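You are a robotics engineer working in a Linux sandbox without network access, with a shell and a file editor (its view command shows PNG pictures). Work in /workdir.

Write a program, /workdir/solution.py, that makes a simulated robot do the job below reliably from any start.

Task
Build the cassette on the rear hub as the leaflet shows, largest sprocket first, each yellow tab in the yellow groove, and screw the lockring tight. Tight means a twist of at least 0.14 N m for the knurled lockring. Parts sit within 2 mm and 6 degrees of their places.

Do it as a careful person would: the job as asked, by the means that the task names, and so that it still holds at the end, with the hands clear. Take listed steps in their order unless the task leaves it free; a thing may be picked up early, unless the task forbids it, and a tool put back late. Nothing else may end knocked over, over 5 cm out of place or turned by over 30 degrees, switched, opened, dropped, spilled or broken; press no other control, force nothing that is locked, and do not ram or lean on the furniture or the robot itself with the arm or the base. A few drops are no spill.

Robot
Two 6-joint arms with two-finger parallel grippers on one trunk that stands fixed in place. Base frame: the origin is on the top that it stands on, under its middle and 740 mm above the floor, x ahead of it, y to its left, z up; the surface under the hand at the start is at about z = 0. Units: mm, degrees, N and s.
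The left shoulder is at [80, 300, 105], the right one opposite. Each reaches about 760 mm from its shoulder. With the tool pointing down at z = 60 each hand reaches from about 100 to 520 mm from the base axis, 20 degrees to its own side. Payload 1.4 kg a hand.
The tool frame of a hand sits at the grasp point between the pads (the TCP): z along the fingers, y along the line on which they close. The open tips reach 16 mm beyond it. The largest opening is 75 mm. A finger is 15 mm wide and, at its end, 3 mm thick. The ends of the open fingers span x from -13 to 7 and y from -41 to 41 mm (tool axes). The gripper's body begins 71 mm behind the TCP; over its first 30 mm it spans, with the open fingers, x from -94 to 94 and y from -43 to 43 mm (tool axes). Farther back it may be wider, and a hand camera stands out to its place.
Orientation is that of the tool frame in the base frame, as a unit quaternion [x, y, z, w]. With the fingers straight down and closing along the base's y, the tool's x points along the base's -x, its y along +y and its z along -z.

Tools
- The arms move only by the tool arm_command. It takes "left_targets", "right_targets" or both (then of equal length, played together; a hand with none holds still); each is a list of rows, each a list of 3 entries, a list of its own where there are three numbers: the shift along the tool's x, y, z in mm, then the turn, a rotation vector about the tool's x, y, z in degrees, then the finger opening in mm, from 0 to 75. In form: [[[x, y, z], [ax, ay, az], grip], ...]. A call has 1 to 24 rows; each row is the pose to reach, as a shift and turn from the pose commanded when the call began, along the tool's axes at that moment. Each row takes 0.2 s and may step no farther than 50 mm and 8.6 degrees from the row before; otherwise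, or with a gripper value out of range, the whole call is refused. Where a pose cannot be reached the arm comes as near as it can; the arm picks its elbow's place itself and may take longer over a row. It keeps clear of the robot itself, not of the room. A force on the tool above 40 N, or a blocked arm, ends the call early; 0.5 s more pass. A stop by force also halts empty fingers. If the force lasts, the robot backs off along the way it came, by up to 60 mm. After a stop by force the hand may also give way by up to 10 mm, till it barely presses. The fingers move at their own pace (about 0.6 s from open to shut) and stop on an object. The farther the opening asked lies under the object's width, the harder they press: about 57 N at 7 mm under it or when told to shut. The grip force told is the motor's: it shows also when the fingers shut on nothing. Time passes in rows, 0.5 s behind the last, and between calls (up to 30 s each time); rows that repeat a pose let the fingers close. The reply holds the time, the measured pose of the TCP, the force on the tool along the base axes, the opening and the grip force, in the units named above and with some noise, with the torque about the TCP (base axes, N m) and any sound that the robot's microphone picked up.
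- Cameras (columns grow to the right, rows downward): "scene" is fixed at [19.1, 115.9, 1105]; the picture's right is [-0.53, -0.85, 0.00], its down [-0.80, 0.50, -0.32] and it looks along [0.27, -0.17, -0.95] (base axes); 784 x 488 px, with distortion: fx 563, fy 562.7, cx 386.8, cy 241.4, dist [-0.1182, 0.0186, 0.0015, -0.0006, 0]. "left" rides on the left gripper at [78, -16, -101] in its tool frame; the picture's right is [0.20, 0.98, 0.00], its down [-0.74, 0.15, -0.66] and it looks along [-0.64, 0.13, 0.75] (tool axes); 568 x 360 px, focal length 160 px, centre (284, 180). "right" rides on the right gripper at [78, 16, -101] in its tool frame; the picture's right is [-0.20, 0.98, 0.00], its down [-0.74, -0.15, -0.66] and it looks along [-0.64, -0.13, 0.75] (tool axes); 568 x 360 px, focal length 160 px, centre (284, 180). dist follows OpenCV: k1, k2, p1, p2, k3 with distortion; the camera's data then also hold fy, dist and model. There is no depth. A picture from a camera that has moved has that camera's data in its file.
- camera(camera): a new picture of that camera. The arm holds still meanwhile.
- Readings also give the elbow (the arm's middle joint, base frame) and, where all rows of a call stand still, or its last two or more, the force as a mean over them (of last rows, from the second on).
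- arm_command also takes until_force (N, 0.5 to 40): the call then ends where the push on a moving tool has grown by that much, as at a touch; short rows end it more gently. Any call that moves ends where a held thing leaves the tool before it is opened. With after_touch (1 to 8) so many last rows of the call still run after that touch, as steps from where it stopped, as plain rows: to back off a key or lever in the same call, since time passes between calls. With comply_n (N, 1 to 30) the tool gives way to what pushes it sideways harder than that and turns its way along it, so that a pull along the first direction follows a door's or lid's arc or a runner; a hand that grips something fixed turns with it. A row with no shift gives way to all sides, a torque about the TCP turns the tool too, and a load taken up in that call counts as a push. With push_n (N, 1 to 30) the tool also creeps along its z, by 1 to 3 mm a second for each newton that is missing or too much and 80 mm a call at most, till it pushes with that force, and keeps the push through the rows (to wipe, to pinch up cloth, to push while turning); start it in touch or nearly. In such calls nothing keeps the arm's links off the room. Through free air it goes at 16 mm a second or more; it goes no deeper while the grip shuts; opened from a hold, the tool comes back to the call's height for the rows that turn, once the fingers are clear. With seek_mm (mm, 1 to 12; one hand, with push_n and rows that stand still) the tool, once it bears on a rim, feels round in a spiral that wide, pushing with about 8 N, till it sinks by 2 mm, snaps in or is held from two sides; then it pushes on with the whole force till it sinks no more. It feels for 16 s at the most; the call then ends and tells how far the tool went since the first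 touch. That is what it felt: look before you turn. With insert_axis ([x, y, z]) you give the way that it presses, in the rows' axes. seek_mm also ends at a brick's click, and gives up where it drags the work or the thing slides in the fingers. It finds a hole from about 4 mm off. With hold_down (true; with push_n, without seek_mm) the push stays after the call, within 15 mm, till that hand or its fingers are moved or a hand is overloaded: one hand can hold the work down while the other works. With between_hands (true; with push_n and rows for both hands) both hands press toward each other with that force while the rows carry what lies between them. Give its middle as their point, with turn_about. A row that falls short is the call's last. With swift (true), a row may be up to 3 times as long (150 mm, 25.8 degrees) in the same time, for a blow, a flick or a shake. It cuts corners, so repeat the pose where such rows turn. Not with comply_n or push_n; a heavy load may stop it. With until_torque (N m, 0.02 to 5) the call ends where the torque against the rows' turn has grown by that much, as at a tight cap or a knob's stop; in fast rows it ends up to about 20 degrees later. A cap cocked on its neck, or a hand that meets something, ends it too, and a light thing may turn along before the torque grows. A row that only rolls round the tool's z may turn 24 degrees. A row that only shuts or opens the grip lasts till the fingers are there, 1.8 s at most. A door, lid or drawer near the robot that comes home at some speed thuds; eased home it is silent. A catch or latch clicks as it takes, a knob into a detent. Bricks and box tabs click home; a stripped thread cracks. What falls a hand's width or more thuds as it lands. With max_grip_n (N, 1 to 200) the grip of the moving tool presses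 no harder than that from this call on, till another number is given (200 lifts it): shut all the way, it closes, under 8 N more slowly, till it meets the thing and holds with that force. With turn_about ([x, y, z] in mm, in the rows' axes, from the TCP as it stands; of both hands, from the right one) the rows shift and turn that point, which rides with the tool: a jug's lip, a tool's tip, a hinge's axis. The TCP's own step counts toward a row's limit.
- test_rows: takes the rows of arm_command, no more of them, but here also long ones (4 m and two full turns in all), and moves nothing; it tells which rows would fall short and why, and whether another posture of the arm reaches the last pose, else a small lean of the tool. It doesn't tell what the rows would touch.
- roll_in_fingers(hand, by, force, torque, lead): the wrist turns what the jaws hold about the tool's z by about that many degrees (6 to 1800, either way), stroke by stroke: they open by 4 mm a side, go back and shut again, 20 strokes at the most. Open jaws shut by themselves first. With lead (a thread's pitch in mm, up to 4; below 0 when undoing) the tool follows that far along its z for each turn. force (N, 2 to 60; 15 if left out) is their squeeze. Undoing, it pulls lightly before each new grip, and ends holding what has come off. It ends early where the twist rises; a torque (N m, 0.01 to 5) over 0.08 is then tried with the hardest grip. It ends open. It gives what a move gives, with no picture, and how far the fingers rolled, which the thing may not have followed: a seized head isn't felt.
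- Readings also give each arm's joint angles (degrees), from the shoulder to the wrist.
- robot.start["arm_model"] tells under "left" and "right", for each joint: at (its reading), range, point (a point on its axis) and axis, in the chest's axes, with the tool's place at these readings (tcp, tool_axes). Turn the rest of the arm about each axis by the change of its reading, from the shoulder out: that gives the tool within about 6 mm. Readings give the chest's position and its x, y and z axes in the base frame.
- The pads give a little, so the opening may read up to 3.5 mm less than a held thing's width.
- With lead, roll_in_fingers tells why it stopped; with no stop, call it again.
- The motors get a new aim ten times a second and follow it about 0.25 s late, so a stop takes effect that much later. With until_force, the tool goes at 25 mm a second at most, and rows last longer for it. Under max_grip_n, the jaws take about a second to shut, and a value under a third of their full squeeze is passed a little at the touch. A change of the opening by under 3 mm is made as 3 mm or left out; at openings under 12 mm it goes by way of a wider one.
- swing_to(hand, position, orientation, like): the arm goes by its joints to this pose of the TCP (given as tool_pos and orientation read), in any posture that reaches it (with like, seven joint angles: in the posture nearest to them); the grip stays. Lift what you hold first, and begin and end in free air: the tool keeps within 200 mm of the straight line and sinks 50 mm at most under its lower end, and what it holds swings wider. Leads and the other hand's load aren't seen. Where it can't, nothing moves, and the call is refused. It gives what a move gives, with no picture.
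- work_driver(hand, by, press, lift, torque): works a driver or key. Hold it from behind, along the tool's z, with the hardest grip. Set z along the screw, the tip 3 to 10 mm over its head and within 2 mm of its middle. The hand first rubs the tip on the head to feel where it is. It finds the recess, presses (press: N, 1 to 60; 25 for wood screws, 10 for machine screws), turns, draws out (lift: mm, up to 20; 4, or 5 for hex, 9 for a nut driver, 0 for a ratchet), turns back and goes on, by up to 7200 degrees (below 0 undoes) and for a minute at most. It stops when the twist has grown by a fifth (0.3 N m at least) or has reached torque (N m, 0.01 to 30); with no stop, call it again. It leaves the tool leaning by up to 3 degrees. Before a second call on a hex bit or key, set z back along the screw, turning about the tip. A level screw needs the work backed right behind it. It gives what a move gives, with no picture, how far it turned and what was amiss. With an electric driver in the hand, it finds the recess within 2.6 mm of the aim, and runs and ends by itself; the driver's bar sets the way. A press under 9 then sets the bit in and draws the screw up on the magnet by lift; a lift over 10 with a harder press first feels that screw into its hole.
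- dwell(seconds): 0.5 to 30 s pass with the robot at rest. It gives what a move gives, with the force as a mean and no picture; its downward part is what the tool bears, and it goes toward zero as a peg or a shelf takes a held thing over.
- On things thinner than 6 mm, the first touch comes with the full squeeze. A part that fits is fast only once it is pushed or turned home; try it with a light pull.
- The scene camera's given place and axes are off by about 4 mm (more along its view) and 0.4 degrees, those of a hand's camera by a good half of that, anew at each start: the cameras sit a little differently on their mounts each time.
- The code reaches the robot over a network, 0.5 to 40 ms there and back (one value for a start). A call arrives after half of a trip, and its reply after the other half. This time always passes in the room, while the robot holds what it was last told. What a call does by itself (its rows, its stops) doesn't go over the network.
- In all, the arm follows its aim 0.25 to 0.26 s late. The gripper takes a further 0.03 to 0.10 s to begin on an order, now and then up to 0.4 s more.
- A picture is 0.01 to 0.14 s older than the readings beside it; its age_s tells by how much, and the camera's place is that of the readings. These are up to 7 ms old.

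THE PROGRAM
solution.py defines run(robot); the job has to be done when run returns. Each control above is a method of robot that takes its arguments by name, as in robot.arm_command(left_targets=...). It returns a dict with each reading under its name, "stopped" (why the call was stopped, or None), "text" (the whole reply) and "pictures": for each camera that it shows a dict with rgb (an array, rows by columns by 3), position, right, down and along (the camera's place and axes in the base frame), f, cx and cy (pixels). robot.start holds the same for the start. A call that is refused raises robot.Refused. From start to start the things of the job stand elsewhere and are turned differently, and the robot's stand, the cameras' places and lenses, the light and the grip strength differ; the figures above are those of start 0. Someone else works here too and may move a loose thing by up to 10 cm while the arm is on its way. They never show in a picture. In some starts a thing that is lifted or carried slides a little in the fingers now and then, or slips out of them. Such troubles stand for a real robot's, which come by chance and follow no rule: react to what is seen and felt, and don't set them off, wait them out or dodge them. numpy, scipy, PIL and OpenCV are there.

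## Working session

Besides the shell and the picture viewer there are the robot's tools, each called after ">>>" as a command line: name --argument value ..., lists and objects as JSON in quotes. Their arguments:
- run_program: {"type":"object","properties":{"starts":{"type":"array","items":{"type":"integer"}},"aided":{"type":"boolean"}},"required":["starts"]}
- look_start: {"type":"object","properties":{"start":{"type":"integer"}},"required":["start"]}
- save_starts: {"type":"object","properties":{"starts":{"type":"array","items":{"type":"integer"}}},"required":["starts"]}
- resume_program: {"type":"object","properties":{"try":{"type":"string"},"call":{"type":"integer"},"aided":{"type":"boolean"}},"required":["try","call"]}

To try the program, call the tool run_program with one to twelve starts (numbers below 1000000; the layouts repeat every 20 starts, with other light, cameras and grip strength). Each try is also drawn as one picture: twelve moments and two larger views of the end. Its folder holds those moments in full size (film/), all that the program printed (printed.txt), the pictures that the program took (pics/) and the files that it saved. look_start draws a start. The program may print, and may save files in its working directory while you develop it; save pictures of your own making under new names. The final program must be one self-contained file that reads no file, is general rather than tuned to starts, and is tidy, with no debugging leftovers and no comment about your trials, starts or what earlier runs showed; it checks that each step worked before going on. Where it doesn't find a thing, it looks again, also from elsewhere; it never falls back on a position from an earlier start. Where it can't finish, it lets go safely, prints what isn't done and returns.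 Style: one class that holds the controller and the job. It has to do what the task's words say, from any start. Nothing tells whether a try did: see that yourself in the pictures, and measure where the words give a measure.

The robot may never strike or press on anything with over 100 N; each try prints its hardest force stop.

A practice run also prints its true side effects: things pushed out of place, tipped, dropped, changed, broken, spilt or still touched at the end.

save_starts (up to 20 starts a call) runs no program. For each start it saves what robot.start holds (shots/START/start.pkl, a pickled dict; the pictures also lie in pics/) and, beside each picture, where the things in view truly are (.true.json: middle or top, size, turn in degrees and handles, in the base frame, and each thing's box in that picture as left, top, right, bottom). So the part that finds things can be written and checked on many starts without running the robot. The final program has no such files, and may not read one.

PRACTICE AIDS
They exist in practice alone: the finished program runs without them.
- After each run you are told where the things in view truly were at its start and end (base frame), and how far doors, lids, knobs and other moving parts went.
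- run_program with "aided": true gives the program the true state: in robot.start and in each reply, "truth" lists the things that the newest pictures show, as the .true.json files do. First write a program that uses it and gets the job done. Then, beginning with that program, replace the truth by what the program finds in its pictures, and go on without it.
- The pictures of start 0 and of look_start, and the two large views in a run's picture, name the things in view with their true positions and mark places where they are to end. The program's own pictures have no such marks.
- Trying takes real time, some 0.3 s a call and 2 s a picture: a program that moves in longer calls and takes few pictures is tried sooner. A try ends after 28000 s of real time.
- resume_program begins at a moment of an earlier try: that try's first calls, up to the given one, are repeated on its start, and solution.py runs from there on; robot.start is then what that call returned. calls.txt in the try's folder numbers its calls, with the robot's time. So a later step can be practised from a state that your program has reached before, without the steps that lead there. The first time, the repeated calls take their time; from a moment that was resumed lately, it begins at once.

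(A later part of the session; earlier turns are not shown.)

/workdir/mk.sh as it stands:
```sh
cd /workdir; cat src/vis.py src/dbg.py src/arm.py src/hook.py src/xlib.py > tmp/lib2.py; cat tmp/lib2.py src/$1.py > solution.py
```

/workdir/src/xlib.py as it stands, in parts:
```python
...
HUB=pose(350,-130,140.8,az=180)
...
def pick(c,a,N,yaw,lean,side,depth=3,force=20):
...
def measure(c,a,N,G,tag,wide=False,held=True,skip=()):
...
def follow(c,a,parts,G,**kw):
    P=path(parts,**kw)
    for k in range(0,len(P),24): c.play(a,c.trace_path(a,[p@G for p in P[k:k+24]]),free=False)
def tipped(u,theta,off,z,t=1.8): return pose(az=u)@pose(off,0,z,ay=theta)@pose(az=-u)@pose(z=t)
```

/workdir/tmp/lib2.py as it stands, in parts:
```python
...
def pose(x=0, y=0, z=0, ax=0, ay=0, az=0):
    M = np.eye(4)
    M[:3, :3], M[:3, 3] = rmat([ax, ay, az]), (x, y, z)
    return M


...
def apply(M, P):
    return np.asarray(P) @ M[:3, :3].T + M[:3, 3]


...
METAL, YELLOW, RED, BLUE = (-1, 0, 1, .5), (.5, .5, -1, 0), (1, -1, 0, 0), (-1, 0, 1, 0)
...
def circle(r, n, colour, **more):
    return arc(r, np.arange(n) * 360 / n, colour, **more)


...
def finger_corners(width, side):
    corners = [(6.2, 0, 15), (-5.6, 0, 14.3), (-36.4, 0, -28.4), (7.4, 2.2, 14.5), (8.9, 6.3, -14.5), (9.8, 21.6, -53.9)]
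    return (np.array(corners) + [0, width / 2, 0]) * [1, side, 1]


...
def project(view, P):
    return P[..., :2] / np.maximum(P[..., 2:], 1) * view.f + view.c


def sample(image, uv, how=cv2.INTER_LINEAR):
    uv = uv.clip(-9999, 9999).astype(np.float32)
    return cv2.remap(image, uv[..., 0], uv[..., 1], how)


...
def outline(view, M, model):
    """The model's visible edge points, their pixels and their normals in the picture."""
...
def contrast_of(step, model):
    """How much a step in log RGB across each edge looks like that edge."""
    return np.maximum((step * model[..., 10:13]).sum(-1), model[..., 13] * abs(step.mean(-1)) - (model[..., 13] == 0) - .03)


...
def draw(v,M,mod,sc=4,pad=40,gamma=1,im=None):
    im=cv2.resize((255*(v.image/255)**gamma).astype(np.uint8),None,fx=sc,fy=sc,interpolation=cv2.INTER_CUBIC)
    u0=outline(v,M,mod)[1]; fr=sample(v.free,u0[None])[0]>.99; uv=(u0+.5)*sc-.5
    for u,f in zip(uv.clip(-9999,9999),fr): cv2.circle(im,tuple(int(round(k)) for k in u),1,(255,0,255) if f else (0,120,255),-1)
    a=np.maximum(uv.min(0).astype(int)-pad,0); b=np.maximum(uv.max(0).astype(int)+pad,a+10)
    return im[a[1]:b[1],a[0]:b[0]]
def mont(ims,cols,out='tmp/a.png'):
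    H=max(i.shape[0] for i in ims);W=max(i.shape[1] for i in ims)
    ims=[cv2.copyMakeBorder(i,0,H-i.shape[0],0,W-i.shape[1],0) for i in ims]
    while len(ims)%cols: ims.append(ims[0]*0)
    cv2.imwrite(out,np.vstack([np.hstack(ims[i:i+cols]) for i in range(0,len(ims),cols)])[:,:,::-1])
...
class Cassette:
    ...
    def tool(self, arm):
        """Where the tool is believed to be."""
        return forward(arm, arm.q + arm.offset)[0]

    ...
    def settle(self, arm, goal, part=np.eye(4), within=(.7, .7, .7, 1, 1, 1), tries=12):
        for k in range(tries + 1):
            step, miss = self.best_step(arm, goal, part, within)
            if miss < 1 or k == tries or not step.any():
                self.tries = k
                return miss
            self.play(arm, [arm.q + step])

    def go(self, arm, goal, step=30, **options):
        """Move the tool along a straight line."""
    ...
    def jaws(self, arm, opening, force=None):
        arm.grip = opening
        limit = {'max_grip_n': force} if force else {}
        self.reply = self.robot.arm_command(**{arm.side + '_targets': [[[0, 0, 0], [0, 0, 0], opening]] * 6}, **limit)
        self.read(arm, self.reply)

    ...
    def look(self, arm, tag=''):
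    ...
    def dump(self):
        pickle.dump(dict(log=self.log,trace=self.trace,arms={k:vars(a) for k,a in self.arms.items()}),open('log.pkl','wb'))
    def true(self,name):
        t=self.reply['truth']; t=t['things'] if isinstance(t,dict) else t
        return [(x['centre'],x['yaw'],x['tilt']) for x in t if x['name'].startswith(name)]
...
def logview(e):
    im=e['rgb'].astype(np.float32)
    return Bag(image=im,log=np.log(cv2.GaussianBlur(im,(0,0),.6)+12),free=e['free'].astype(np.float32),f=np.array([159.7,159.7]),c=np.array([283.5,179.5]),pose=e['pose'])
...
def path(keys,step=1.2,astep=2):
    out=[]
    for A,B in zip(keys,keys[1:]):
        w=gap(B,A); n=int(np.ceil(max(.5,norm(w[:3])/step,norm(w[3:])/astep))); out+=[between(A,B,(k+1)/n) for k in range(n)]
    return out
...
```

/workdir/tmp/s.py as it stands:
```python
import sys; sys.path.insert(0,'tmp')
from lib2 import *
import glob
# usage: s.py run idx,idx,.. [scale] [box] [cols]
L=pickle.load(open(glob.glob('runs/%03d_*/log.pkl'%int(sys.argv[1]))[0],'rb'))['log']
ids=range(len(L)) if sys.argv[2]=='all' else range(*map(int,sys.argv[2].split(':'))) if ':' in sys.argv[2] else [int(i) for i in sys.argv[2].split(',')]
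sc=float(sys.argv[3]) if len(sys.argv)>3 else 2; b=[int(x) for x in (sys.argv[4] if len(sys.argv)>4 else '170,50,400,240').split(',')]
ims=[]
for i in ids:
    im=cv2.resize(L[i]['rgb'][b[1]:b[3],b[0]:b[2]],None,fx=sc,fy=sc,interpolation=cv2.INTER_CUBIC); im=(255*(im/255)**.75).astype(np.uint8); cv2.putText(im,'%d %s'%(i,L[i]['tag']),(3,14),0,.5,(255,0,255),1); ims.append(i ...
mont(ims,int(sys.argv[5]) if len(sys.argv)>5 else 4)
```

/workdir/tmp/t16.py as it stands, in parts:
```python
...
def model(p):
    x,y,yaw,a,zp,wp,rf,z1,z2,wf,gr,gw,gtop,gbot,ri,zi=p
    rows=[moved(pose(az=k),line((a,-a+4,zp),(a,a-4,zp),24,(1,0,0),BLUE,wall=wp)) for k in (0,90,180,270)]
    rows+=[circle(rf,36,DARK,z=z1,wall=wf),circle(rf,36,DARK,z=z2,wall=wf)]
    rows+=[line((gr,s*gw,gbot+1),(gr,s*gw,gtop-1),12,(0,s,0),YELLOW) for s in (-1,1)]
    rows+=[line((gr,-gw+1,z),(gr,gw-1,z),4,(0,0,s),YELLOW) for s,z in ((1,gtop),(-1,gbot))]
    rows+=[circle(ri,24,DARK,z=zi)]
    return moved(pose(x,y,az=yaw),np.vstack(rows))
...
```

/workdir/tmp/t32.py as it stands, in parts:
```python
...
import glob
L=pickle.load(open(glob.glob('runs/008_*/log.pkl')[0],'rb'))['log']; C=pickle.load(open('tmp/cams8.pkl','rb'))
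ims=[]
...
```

>>> run_program --starts '[0]' --aided true

```text
start 0: the program ran to its end; ended at 39 s after 41 calls; force stops 0; side effects: none; picture: runs/020_start0/film.png
truly, at the start (base frame, mm): twenty eight tooth sprocket middle [425.0, 185.0, 17.0], turned -82.0 degrees; cassette spacer middle [226.0, 94.0, 17.0], turned -90.0 degrees; twenty six tooth sprocket middle [428.0, -448.0, 17.0], turned -104.0 degrees; cassette spacer middle [226.0, 19.0, 17.0], turned -90.0 degrees; twenty four tooth sprocket middle [435.0, 40.0, 17.0], turned -85.0 degrees; cassette spacer middle [226.0, -56.0, 17.0], turned -90.0 degrees; twenty two tooth sprocket middle [438.0, -310.0, 17.0], turned -73.0 degrees; cassette spacer middle [226.0, -131.0, 17.0], turned -90.0 degrees; twenty tooth sprocket middle [285.0, 200.0, 17.0], turned -99.0 degrees; cassette spacer middle [226.0, -206.0, 17.0], turned -90.0 degrees; eighteen tooth sprocket middle [295.0, -465.0, 17.0], turned -78.0 degrees; cassette spacer middle [226.0, -281.0, 17.0], turned -90.0 degrees; sixteen tooth sprocket middle [310.0, 85.0, 17.0], turned -96.0 degrees; cassette spacer middle [226.0, -356.0, 17.0], turned -90.0 degrees; fourteen tooth sprocket middle [320.0, -358.0, 17.0], turned -106.0 degrees; twelve tooth sprocket middle [320.0, -8.0, 18.0], turned -80.0 degrees
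truly, at the end (base frame, mm): twenty eight tooth sprocket middle [425.0, 185.0, 17.0], turned -82.0 degrees; cassette spacer middle [226.0, 94.0, 17.0], turned -90.0 degrees; twenty six tooth sprocket middle [350.0, -128.0, 141.0], turned -83.0 degrees; cassette spacer middle [226.0, 19.0, 17.0], turned -90.0 degrees; twenty four tooth sprocket middle [435.0, 40.0, 17.0], turned -85.0 degrees; cassette spacer middle [226.0, -56.0, 17.0], turned -90.0 degrees; twenty two tooth sprocket middle [438.0, -310.0, 17.0], turned -73.0 degrees; cassette spacer middle [226.0, -131.0, 17.0], turned -90.0 degrees; twenty tooth sprocket middle [285.0, 200.0, 17.0], turned -99.0 degrees; cassette spacer middle [226.0, -206.0, 17.0], turned -90.0 degrees; eighteen tooth sprocket middle [295.0, -465.0, 17.0], turned -78.0 degrees; cassette spacer middle [226.0, -281.0, 17.0], turned -90.0 degrees; sixteen tooth sprocket middle [310.0, 85.0, 17.0], turned -96.0 degrees; cassette spacer middle [226.0, -356.0, 17.0], turned -90.0 degrees; fourteen tooth sprocket middle [320.0, -358.0, 17.0], turned -106.0 degrees; twelve tooth sprocket middle [320.0, -8.0, 18.0], turned -80.0 degrees
see 26 0.84 0.19 [-0.11  0.06  0.09 -0.17 -0.33 -0.13]
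see 26 0.81 0.2 [-0.12 -0.1   0.08 -0.07 -0.03 -0.09]
12 at [ 0.45 -0.92  0.26  0.13  0.34 -0.05]
width 39.5 56.7 38.98105929704809
inhand 0.8 0.23 [ 0.34  0.51 -0.34  0.19  0.03  0.21]
inhand 0.61 0.24 [-0.06 -0.08 -0.34  0.02 -0.51  0.07]
tip in part [ -6.3  -34.25  -4.4 ]
S [ 1.  -1.3  4.5  9.4  1.7  0. ] tip [ 2.4 33.8  5.9] slip [-0.  0. -0.] F [ 2. -1.  0.] 0.74
pull [ 0.8 -0.9  3.   9.3  1.7  0.2] tip [ 2.1 34.2  4.3] slip [0. 0. 0.] F [ 1.  2. -1.] 0.77
relaxed [ 1.2 -1.8  2.7  9.3  1.7  0.2] tip [ 2.5 33.3  4. ] slip [-0. -0.  0.] F [-1.  0. -3.] 0.77
26 10 [([350.0, -129.0, 142.0], -89.0, 9)] 46.0
[([350.0, -128.0, 141.0], -83.0, 8)]
```

```bash
cd /workdir && python tmp/s.py 20 5:10 3.2 190,60,390,230 3
```

```text
(no output)
```

View /workdir/tmp/a.png

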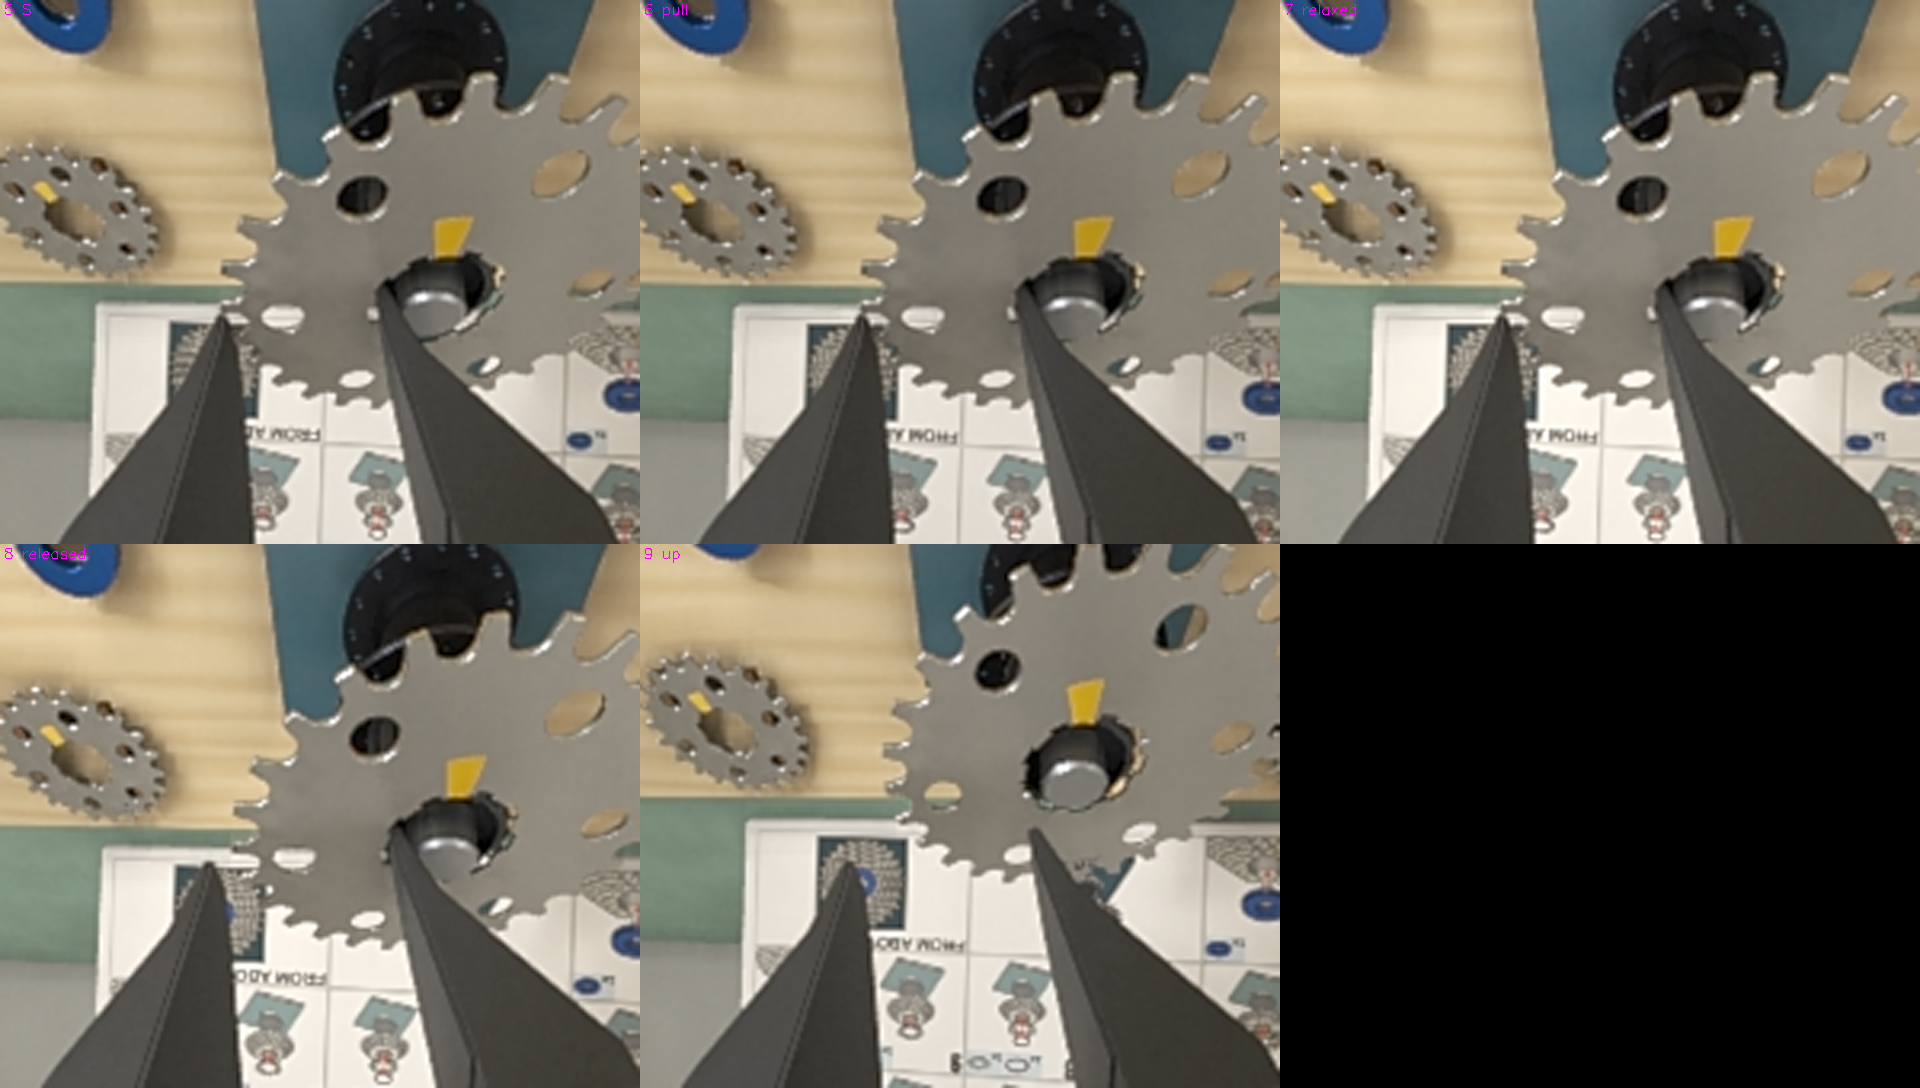

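```bash
cd /workdir && cat runs/020_start0/calls.txt | tr '\n' ';' | cut -c1-1200; cat >> src/xlib.py <<'EOF'
NAME={28:'twenty eight',26:'twenty six',24:'twenty four',22:'twenty two',20:'twenty tooth',18:'eighteen',16:'sixteen',14:'fourteen',12:'twelve'}
class Counted:
    def __init__(s,r,n=0): s.r=r; s.n=n; s.start=r.start; s.Refused=r.Refused
    def __getattr__(s,k):
        f=getattr(s.r,k)
        def g(**kw):
            s.n+=1
            if s.n>3000: raise RuntimeError('too many calls')
            return f(**kw)
        return g
def save(c,tag,**v):
    pickle.dump(({k:x for k,x in vars(c).items() if k not in('robot','reply')},v,c.robot.n),open('ck_%s.pkl'%tag,'wb')); print('checkpoint',tag,c.robot.n)
def load(robot,run,tag):
    import glob
    d,v,n=pickle.load(open(glob.glob('/workdir/runs/%03d_*/ck_%s.pkl'%(run,tag))[0],'rb'))
    c=Cassette.__new__(Cassette); vars(c).update(d); c.robot=Counted(robot,n); c.reply=robot.start; return c,Bag(**v)
EOF
cat > src/x11.py <<'EOF'
def run(robot):
    c=Cassette(Counted(robot))
    try: test(c)
    finally: c.dump()
def test(c):
    a=c.arms['right']; N=26; side=-1; yaw=10; th=7
    G=pick(c,a,N,yaw,14,side,3.2,200)
    here=c.tool(a)@inv(G); c.go(a,pose(*here[:2,3],110,az=180)@G); c.go(a,pose(340,-290,165,az=180)@G)
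    c.go(a,pose(z=22)@HUB@G); G,rel,s=measure(c,a,N,G,'above',True)
    def show(tag):
        nonlocal G
        G2,rel,s=measure(c,a,N,G,tag); print(tag,rel.round(1),'tip',apply(inv(HUB)@c.tool(a),finger_corners(a.width,-side)[0]).round(1),'F',a.force.round(0),round(s,2)); G=G2; return rel,s
    P=HUB@pose(.5,.3,-.35); u=yaw+90*side
    S=P@tipped(u,th,2,5); c.go(a,S@G,step=4); show('S'); save(c,'S',G=G)
    c.settle(a,S,inv(G),(.4,.7,1.2,1.2,1.2,1.2))
    follow(c,a,[S,P@tipped(u,th,2,0),P@tipped(u,th,-6,0)],G); show('pull')
    c.jaws(a,a.width+9); c.look(a,'released'); print(N,th,c.true(NAME[N]),a.width)
    c.go(a,pose(z=22)@c.tool(a),step=4); c.look(a,'up'); t=c.true(NAME[N]); print(t)
EOF
sh mk.sh x11
```

```text
1 2.5 s arm_command;2 2.6 s camera;3 4.2 s arm_command;4 4.3 s camera;5 5.7 s arm_command;6 6.4 s arm_command;7 7.2 s arm_command;8 8.0 s arm_command;9 8.7 s arm_command;10 9.5 s arm_command;11 10.2 s arm_command;12 11.0 s arm_command;13 11.7 s arm_command;14 12.4 s arm_command;15 13.2 s arm_command;16 13.9 s arm_command;17 14.7 s arm_command;18 16.6 s arm_command;19 18.3 s arm_command;20 18.4 s camera;21 20.1 s arm_command;22 20.1 s camera;23 21.8 s arm_command;24 24.2 s arm_command;25 26.3 s arm_command;26 26.3 s camera;27 28.1 s arm_command;28 28.1 s camera;29 29.0 s arm_command;30 29.7 s arm_command;31 30.5 s arm_command;32 31.2 s arm_command;33 32.0 s arm_command;34 34.5 s arm_command;35 34.5 s camera;36 35.4 s arm_command;37 35.4 s camera;38 37.5 s arm_command;39 37.5 s camera;40 39.3 s arm_command;41 39.3 s camera;
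```

>>> run_program --starts '[0]' --aided true

```text
start 0: the program ran to its end; ended at 31 s after 29 calls; force stops 0; side effects: none; picture: runs/021_start0/film.png
truly, at the start (base frame, mm): twenty eight tooth sprocket middle [425.0, 185.0, 17.0], turned -82.0 degrees; cassette spacer middle [226.0, 94.0, 17.0], turned -90.0 degrees; twenty six tooth sprocket middle [428.0, -448.0, 17.0], turned -104.0 degrees; cassette spacer middle [226.0, 19.0, 17.0], turned -90.0 degrees; twenty four tooth sprocket middle [435.0, 40.0, 17.0], turned -85.0 degrees; cassette spacer middle [226.0, -56.0, 17.0], turned -90.0 degrees; twenty two tooth sprocket middle [438.0, -310.0, 17.0], turned -73.0 degrees; cassette spacer middle [226.0, -131.0, 17.0], turned -90.0 degrees; twenty tooth sprocket middle [285.0, 200.0, 17.0], turned -99.0 degrees; cassette spacer middle [226.0, -206.0, 17.0], turned -90.0 degrees; eighteen tooth sprocket middle [295.0, -465.0, 17.0], turned -78.0 degrees; cassette spacer middle [226.0, -281.0, 17.0], turned -90.0 degrees; sixteen tooth sprocket middle [310.0, 85.0, 17.0], turned -96.0 degrees; cassette spacer middle [226.0, -356.0, 17.0], turned -90.0 degrees; fourteen tooth sprocket middle [320.0, -358.0, 17.0], turned -106.0 degrees; twelve tooth sprocket middle [320.0, -8.0, 18.0], turned -80.0 degrees
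truly, at the end (base frame, mm): twenty eight tooth sprocket middle [425.0, 185.0, 17.0], turned -82.0 degrees; cassette spacer middle [226.0, 94.0, 17.0], turned -90.0 degrees; twenty six tooth sprocket middle [350.0, -130.0, 106.0], turned -90.0 degrees; cassette spacer middle [226.0, 19.0, 17.0], turned -90.0 degrees; twenty four tooth sprocket middle [435.0, 40.0, 17.0], turned -85.0 degrees; cassette spacer middle [226.0, -56.0, 17.0], turned -90.0 degrees; twenty two tooth sprocket middle [438.0, -310.0, 17.0], turned -73.0 degrees; cassette spacer middle [226.0, -131.0, 17.0], turned -90.0 degrees; twenty tooth sprocket middle [285.0, 200.0, 17.0], turned -99.0 degrees; cassette spacer middle [226.0, -206.0, 17.0], turned -90.0 degrees; eighteen tooth sprocket middle [295.0, -465.0, 17.0], turned -78.0 degrees; cassette spacer middle [226.0, -281.0, 17.0], turned -90.0 degrees; sixteen tooth sprocket middle [310.0, 85.0, 17.0], turned -96.0 degrees; cassette spacer middle [226.0, -356.0, 17.0], turned -90.0 degrees; fourteen tooth sprocket middle [320.0, -358.0, 17.0], turned -106.0 degrees; twelve tooth sprocket middle [320.0, -8.0, 18.0], turned -80.0 degrees
see 26 0.84 0.18 [-0.11  0.07  0.07 -0.2  -0.38 -0.14]
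see 26 0.82 0.21 [-0.1  -0.11  0.07 -0.05  0.05 -0.1 ]
7 at [-0.28 -0.8  -0.04  0.01  0.07  0.03]
width 39.1 57.2 38.98105929704809
inhand 0.81 0.22 [ 0.56 -0.11  0.06 -0.21 -0.03  0.5 ]
inhand 0.61 0.23 [ 0.08  0.02 -0.07 -0.02 -0.43  0.02]
tip in part [ -5.36 -34.3   -4.42]
S [ 0.7 -2.3  6.2  6.5  1.2 -0.2] tip [ 2.8 13.5  3.8] F [ 0. -1. -1.] 0.73
checkpoint S 23
pull [0.3 0.4 3.5 6.  1.7 0.4] tip [ 2.3 16.2  1.1] F [2. 2. 0.] 0.73
26 7 [([350.0, -130.0, 106.0], -90.0, 0)] 48.3
[([350.0, -130.0, 106.0], -90.0, 0)]
```

```bash
cd /workdir
cat > tmp/t33.py <<'EOF'
import sys; sys.path.insert(0,'tmp')
from lib2 import *
import glob
L=pickle.load(open(glob.glob('runs/008_*/log.pkl')[0],'rb'))['log']; C=pickle.load(open('tmp/cams8.pkl','rb'))
things={'ring':(329,-265,18),'sp':(226,-281,17),'sp2':(226,94,17),'12':(320,-8,18),'14':(320,-358,17),'16':(310,85,17),'28':(425,185,17)}
ims=[]
for name,n in (('ring',4),('sp',3),('sp2',1),('12',2),('14',1),('28',1)):
    p=np.array(things[name],float); c=[]
    for i,e in enumerate(L):
        v=logview(e); P=apply(inv(C[i]),p); u=project(v,P)
        if P[2]>20 and 25<u[0]<543 and 25<u[1]<335 and e['free'][int(u[1]),int(u[0])]: c.append((P[2],i,u))
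    for d,i,u in sorted(c,key=lambda x:x[0])[:n]:
        r=int((70 if name=='28' else 38)*160/d); im=cv2.getRectSubPix(L[i]['rgb'],(2*r,2*r),tuple(u)); im=cv2.resize((255*(im/255)**.7).astype(np.uint8),(440,440),interpolation=cv2.INTER_CUBIC); cv2.putText(im,'%s %d'%(name,i),(3,14),0,.5,(255,0,255),1); ims.append(im)
mont(ims,4)
EOF
python tmp/t33.py
```

```text
(no output)
```

View /workdir/tmp/a.png

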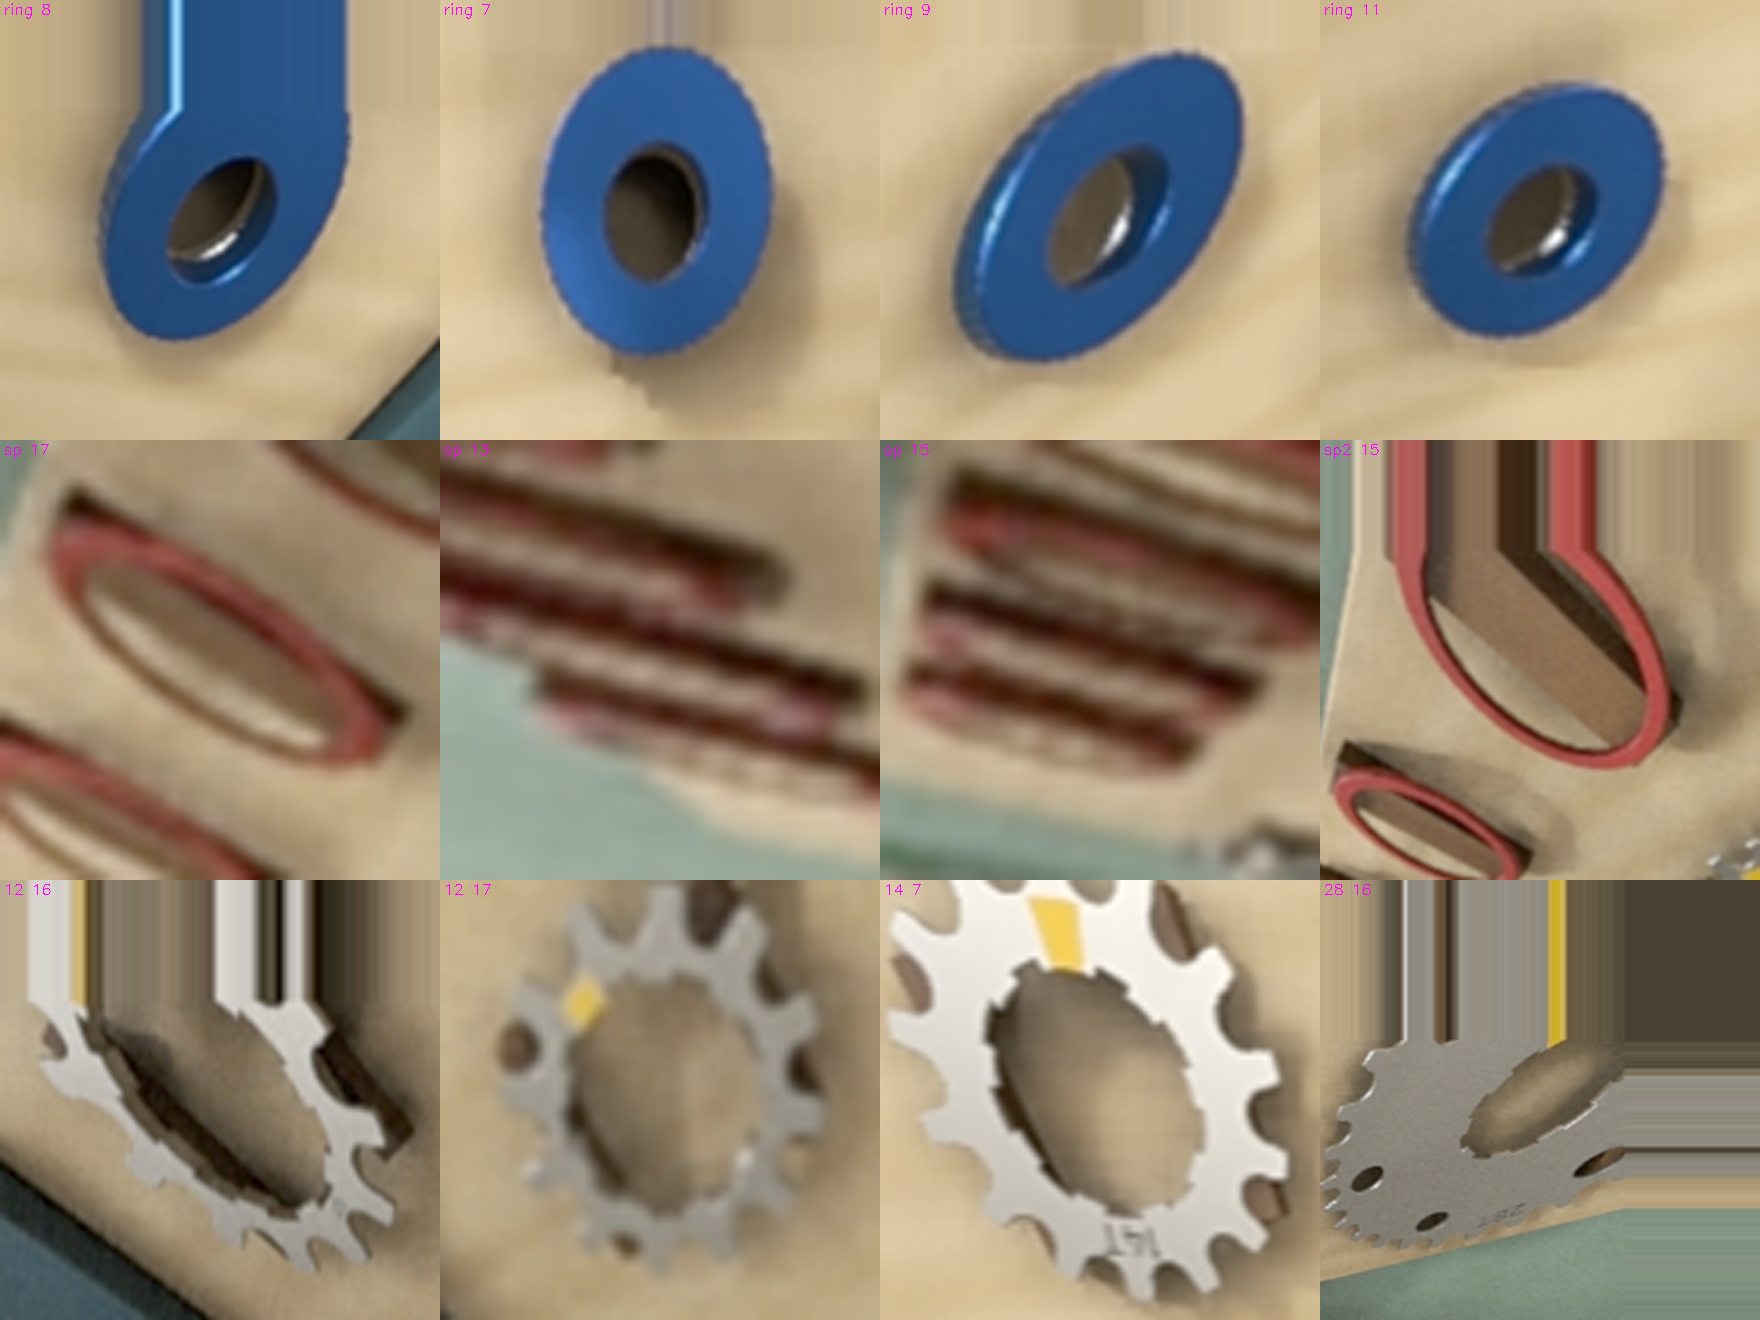

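View /workdir/runs/021_start0/film.png

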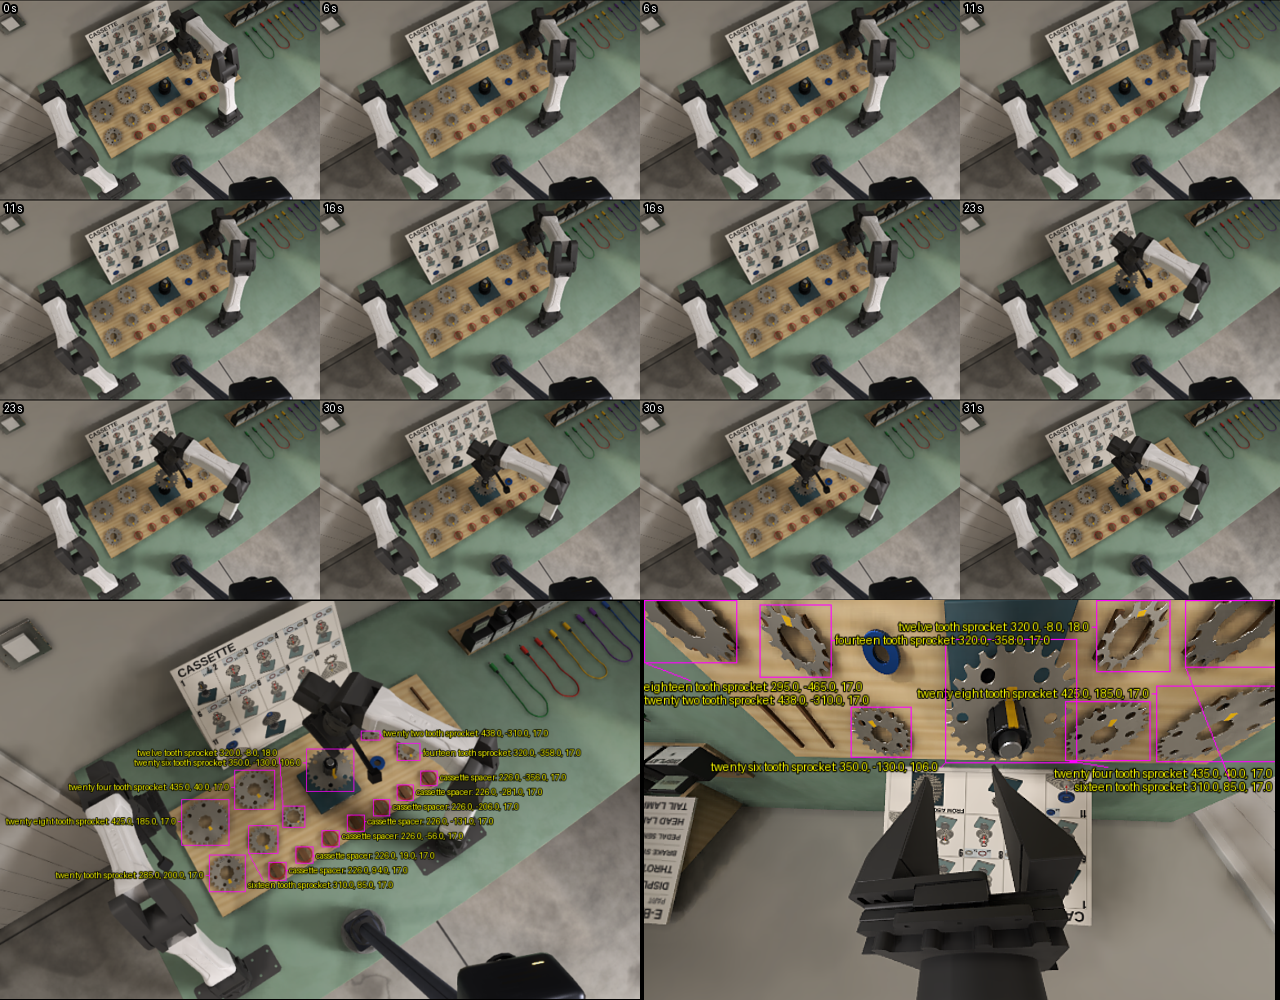

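```bash
cd /workdir && cat > tmp/mv.py <<'EOF'
import sys; sys.path.insert(0,'tmp')
from lib2 import *
import glob
from scipy.optimize import least_squares
def load(run): return pickle.load(open(glob.glob('runs/%03d_*/log.pkl'%run)[0],'rb'))['log']
def edges(view,M,model,r=1.5):
    P, uv, n = outline(view, M, model)
    s = np.arange(-r - 1, r + 1.01, .25)
    along = uv[:, None] + s[None, :, None] * n[:, None]
    tone, colour = sample(view.log, along), sample(view.image, along, cv2.INTER_CUBIC)
    contrast = contrast_of(tone[:, :-8] - tone[:, 8:], model[:, None])
    slope, s = norm(colour[:, 2:-6] - colour[:, 6:-2], axis=2), s[4:-4]
    merit = contrast.clip(0, .3) * np.sqrt(slope) * np.exp(-.5 * (s / (1.5 * r)) ** 2)
    k = merit.argmax(1); away = abs(s - s[k][:, None])
    peak = np.maximum(merit - .6 * merit.max(1)[:, None], 0) * (away < 1.3) + 1e-9 * (away == 0)
    found = uv + (peak @ s / peak.sum(1))[:, None] * n
    trust = (contrast[np.arange(len(k)), k] / .2).clip(0, 1) ** 2 * (k > 0) * (k < len(s) - 1)
    trust *= sample(view.free, along).min(1) > .99
    trust *= apply(M,P)[:,2]>20
    return found,n,trust
def fitp(views,make,p0,sd,rs=(3,2,1.5,1.5)):
    p=np.array(p0,float)
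    for r in rs:
        E=[edges(v,inv(v.pose)@make(p,v)[0],make(p,v)[1],r) for v in views]
        def res(p):
            out=[]
            for v,(f,n,t) in zip(views,E):
                W,m=make(p,v); out.append(((outline(v,inv(v.pose)@W,m)[1]-f)*n).sum(1)*np.sqrt(t))
            return np.r_[np.concatenate(out),.3*(p-p0)/sd]
        s=least_squares(res,p,loss='soft_l1',f_scale=.3); p=s.x
    return p,np.sqrt(np.diag(inv(s.jac.T@s.jac)))*.3,np.median(abs(s.fun[s.fun!=0]))
def views8():
    C=pickle.load(open('tmp/cams8.pkl','rb')); V=[]
    for e,P in zip(load(8),C): v=logview(e); v.pose=P; V.append(v)
    return V
def seen(V,p,dmax=260):
    out=[]
    for v in V:
        P=apply(inv(v.pose),np.array(p,float)); u=project(v,P)
        if P[2]>20 and norm(P)<dmax and 10<u[0]<558 and 10<u[1]<350 and v.free[int(u[1]),int(u[0])]: out.append(v)
    return out
EOF
cat > tmp/t34.py <<'EOF'
from mv import *
V=views8()
U=seen(V,(329,-265,18)); print(len(U))
def ring(p,v): return pose(p[0],p[1],p[2]),np.vstack([circle(p[3],40,BLUE,wall=p[4]),circle(p[5],20,BLUE,out=-1,wall=p[6])])
p,sd,m=fitp(U,ring,[329,-265,21,19,5,9,5],np.array([3,3,3,2,3,2,3]),(5,3,2,1.5,1.5)); print('ring',p,sd,m)
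ims=[cv2.resize(draw(v,inv(v.pose)@ring(p,v)[0],ring(p,v)[1],8,30,.7),(400,400)) for v in U[:8]]
for y in (94,19,-56,-281):
    U=seen(V,(226,y,18),300)
    def sp(p,v): return pose(p[0],p[1],p[2]),np.vstack([circle(p[3],40,RED,wall=p[4]),circle(p[5],40,RED,out=-1,wall=p[4])])
    if not U: continue
    p,sd,m=fitp(U,sp,[226,y,18.5,20.25,2.5,17.7],np.array([1,1,1,1,1,1])); print('sp',len(U),p,sd,m)
    ims+=[cv2.resize(draw(v,inv(v.pose)@sp(p,v)[0],sp(p,v)[1],8,30,.7),(400,400)) for v in U[:1]]
mont(ims,4)
import json
for s in (0,5,13):
    t=json.load(open(glob.glob('shots/%d/**/*scene.true.json'%s,recursive=True)[0])); t=t['things'] if isinstance(t,dict) else t
    print([(x['name'],x['size']) for x in t][:4],set(x['name'] for x in t))
EOF
python tmp/t34.py
```

```text
4
ring [ 328.64 -266.04   20.7    19.2     6.93    8.56    6.27] [0.03 0.05 0.1  0.04 0.17 0.04 0.17] 0.14016541752768882
sp 2 [226.38  95.61  18.1   20.84   1.01  17.  ] [0.04 0.24 0.27 0.08 0.15 0.07] 0.1585173003821328
sp 2 [226.12  21.05  18.61  20.85   1.31  17.02] [0.04 0.31 0.22 0.08 0.13 0.07] 0.18835494102594508
sp 1 [226.43 -56.02  18.58  20.61   1.73  17.15] [0.13 0.94 0.35 0.19 0.23 0.19] 0.24762732606750396
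[('twenty eight tooth sprocket', [116.0, 118.0, 2.0]), ('cassette spacer', [40.0, 41.0, 3.0]), ('twenty six tooth sprocket', [108.0, 110.0, 2.0]), ('cassette spacer', [40.0, 41.0, 3.0])] {'sixteen tooth sprocket', 'twenty two tooth sprocket', 'twenty six tooth sprocket', 'twenty four tooth sprocket', 'eighteen tooth sprocket', 'cassette spacer', 'twenty eight tooth sprocket', 'twelve tooth sprocket', 'fourteen tooth sprocket', 'twenty tooth sprocket'}
[('twenty eight tooth sprocket', [116.0, 118.0, 2.0]), ('cassette spacer', [40.0, 41.0, 3.0]), ('twenty six tooth sprocket', [108.0, 110.0, 2.0]), ('cassette spacer', [40.0, 41.0, 3.0])] {'sixteen tooth sprocket', 'twenty two tooth sprocket', 'twenty six tooth sprocket', 'twenty four tooth sprocket', 'eighteen tooth sprocket', 'cassette spacer', 'twenty eight tooth sprocket', 'twelve tooth sprocket', 'fourteen tooth sprocket', 'twenty tooth sprocket'}
[('twenty eight tooth sprocket', [116.0, 118.0, 2.0]), ('cassette spacer', [40.0, 41.0, 3.0]), ('twenty six tooth sprocket', [108.0, 110.0, 2.0]), ('cassette spacer', [40.0, 41.0, 3.0])] {'sixteen tooth sprocket', 'twenty two tooth sprocket', 'twenty six tooth sprocket', 'twenty four tooth sprocket', 'eighteen tooth sprocket', 'cassette spacer', 'twenty eight tooth sprocket', 'twelve tooth sprocket', 'rear hub', 'fourteen tooth sprocket', 'twenty tooth sprocket', 'knurled lockring'}
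```

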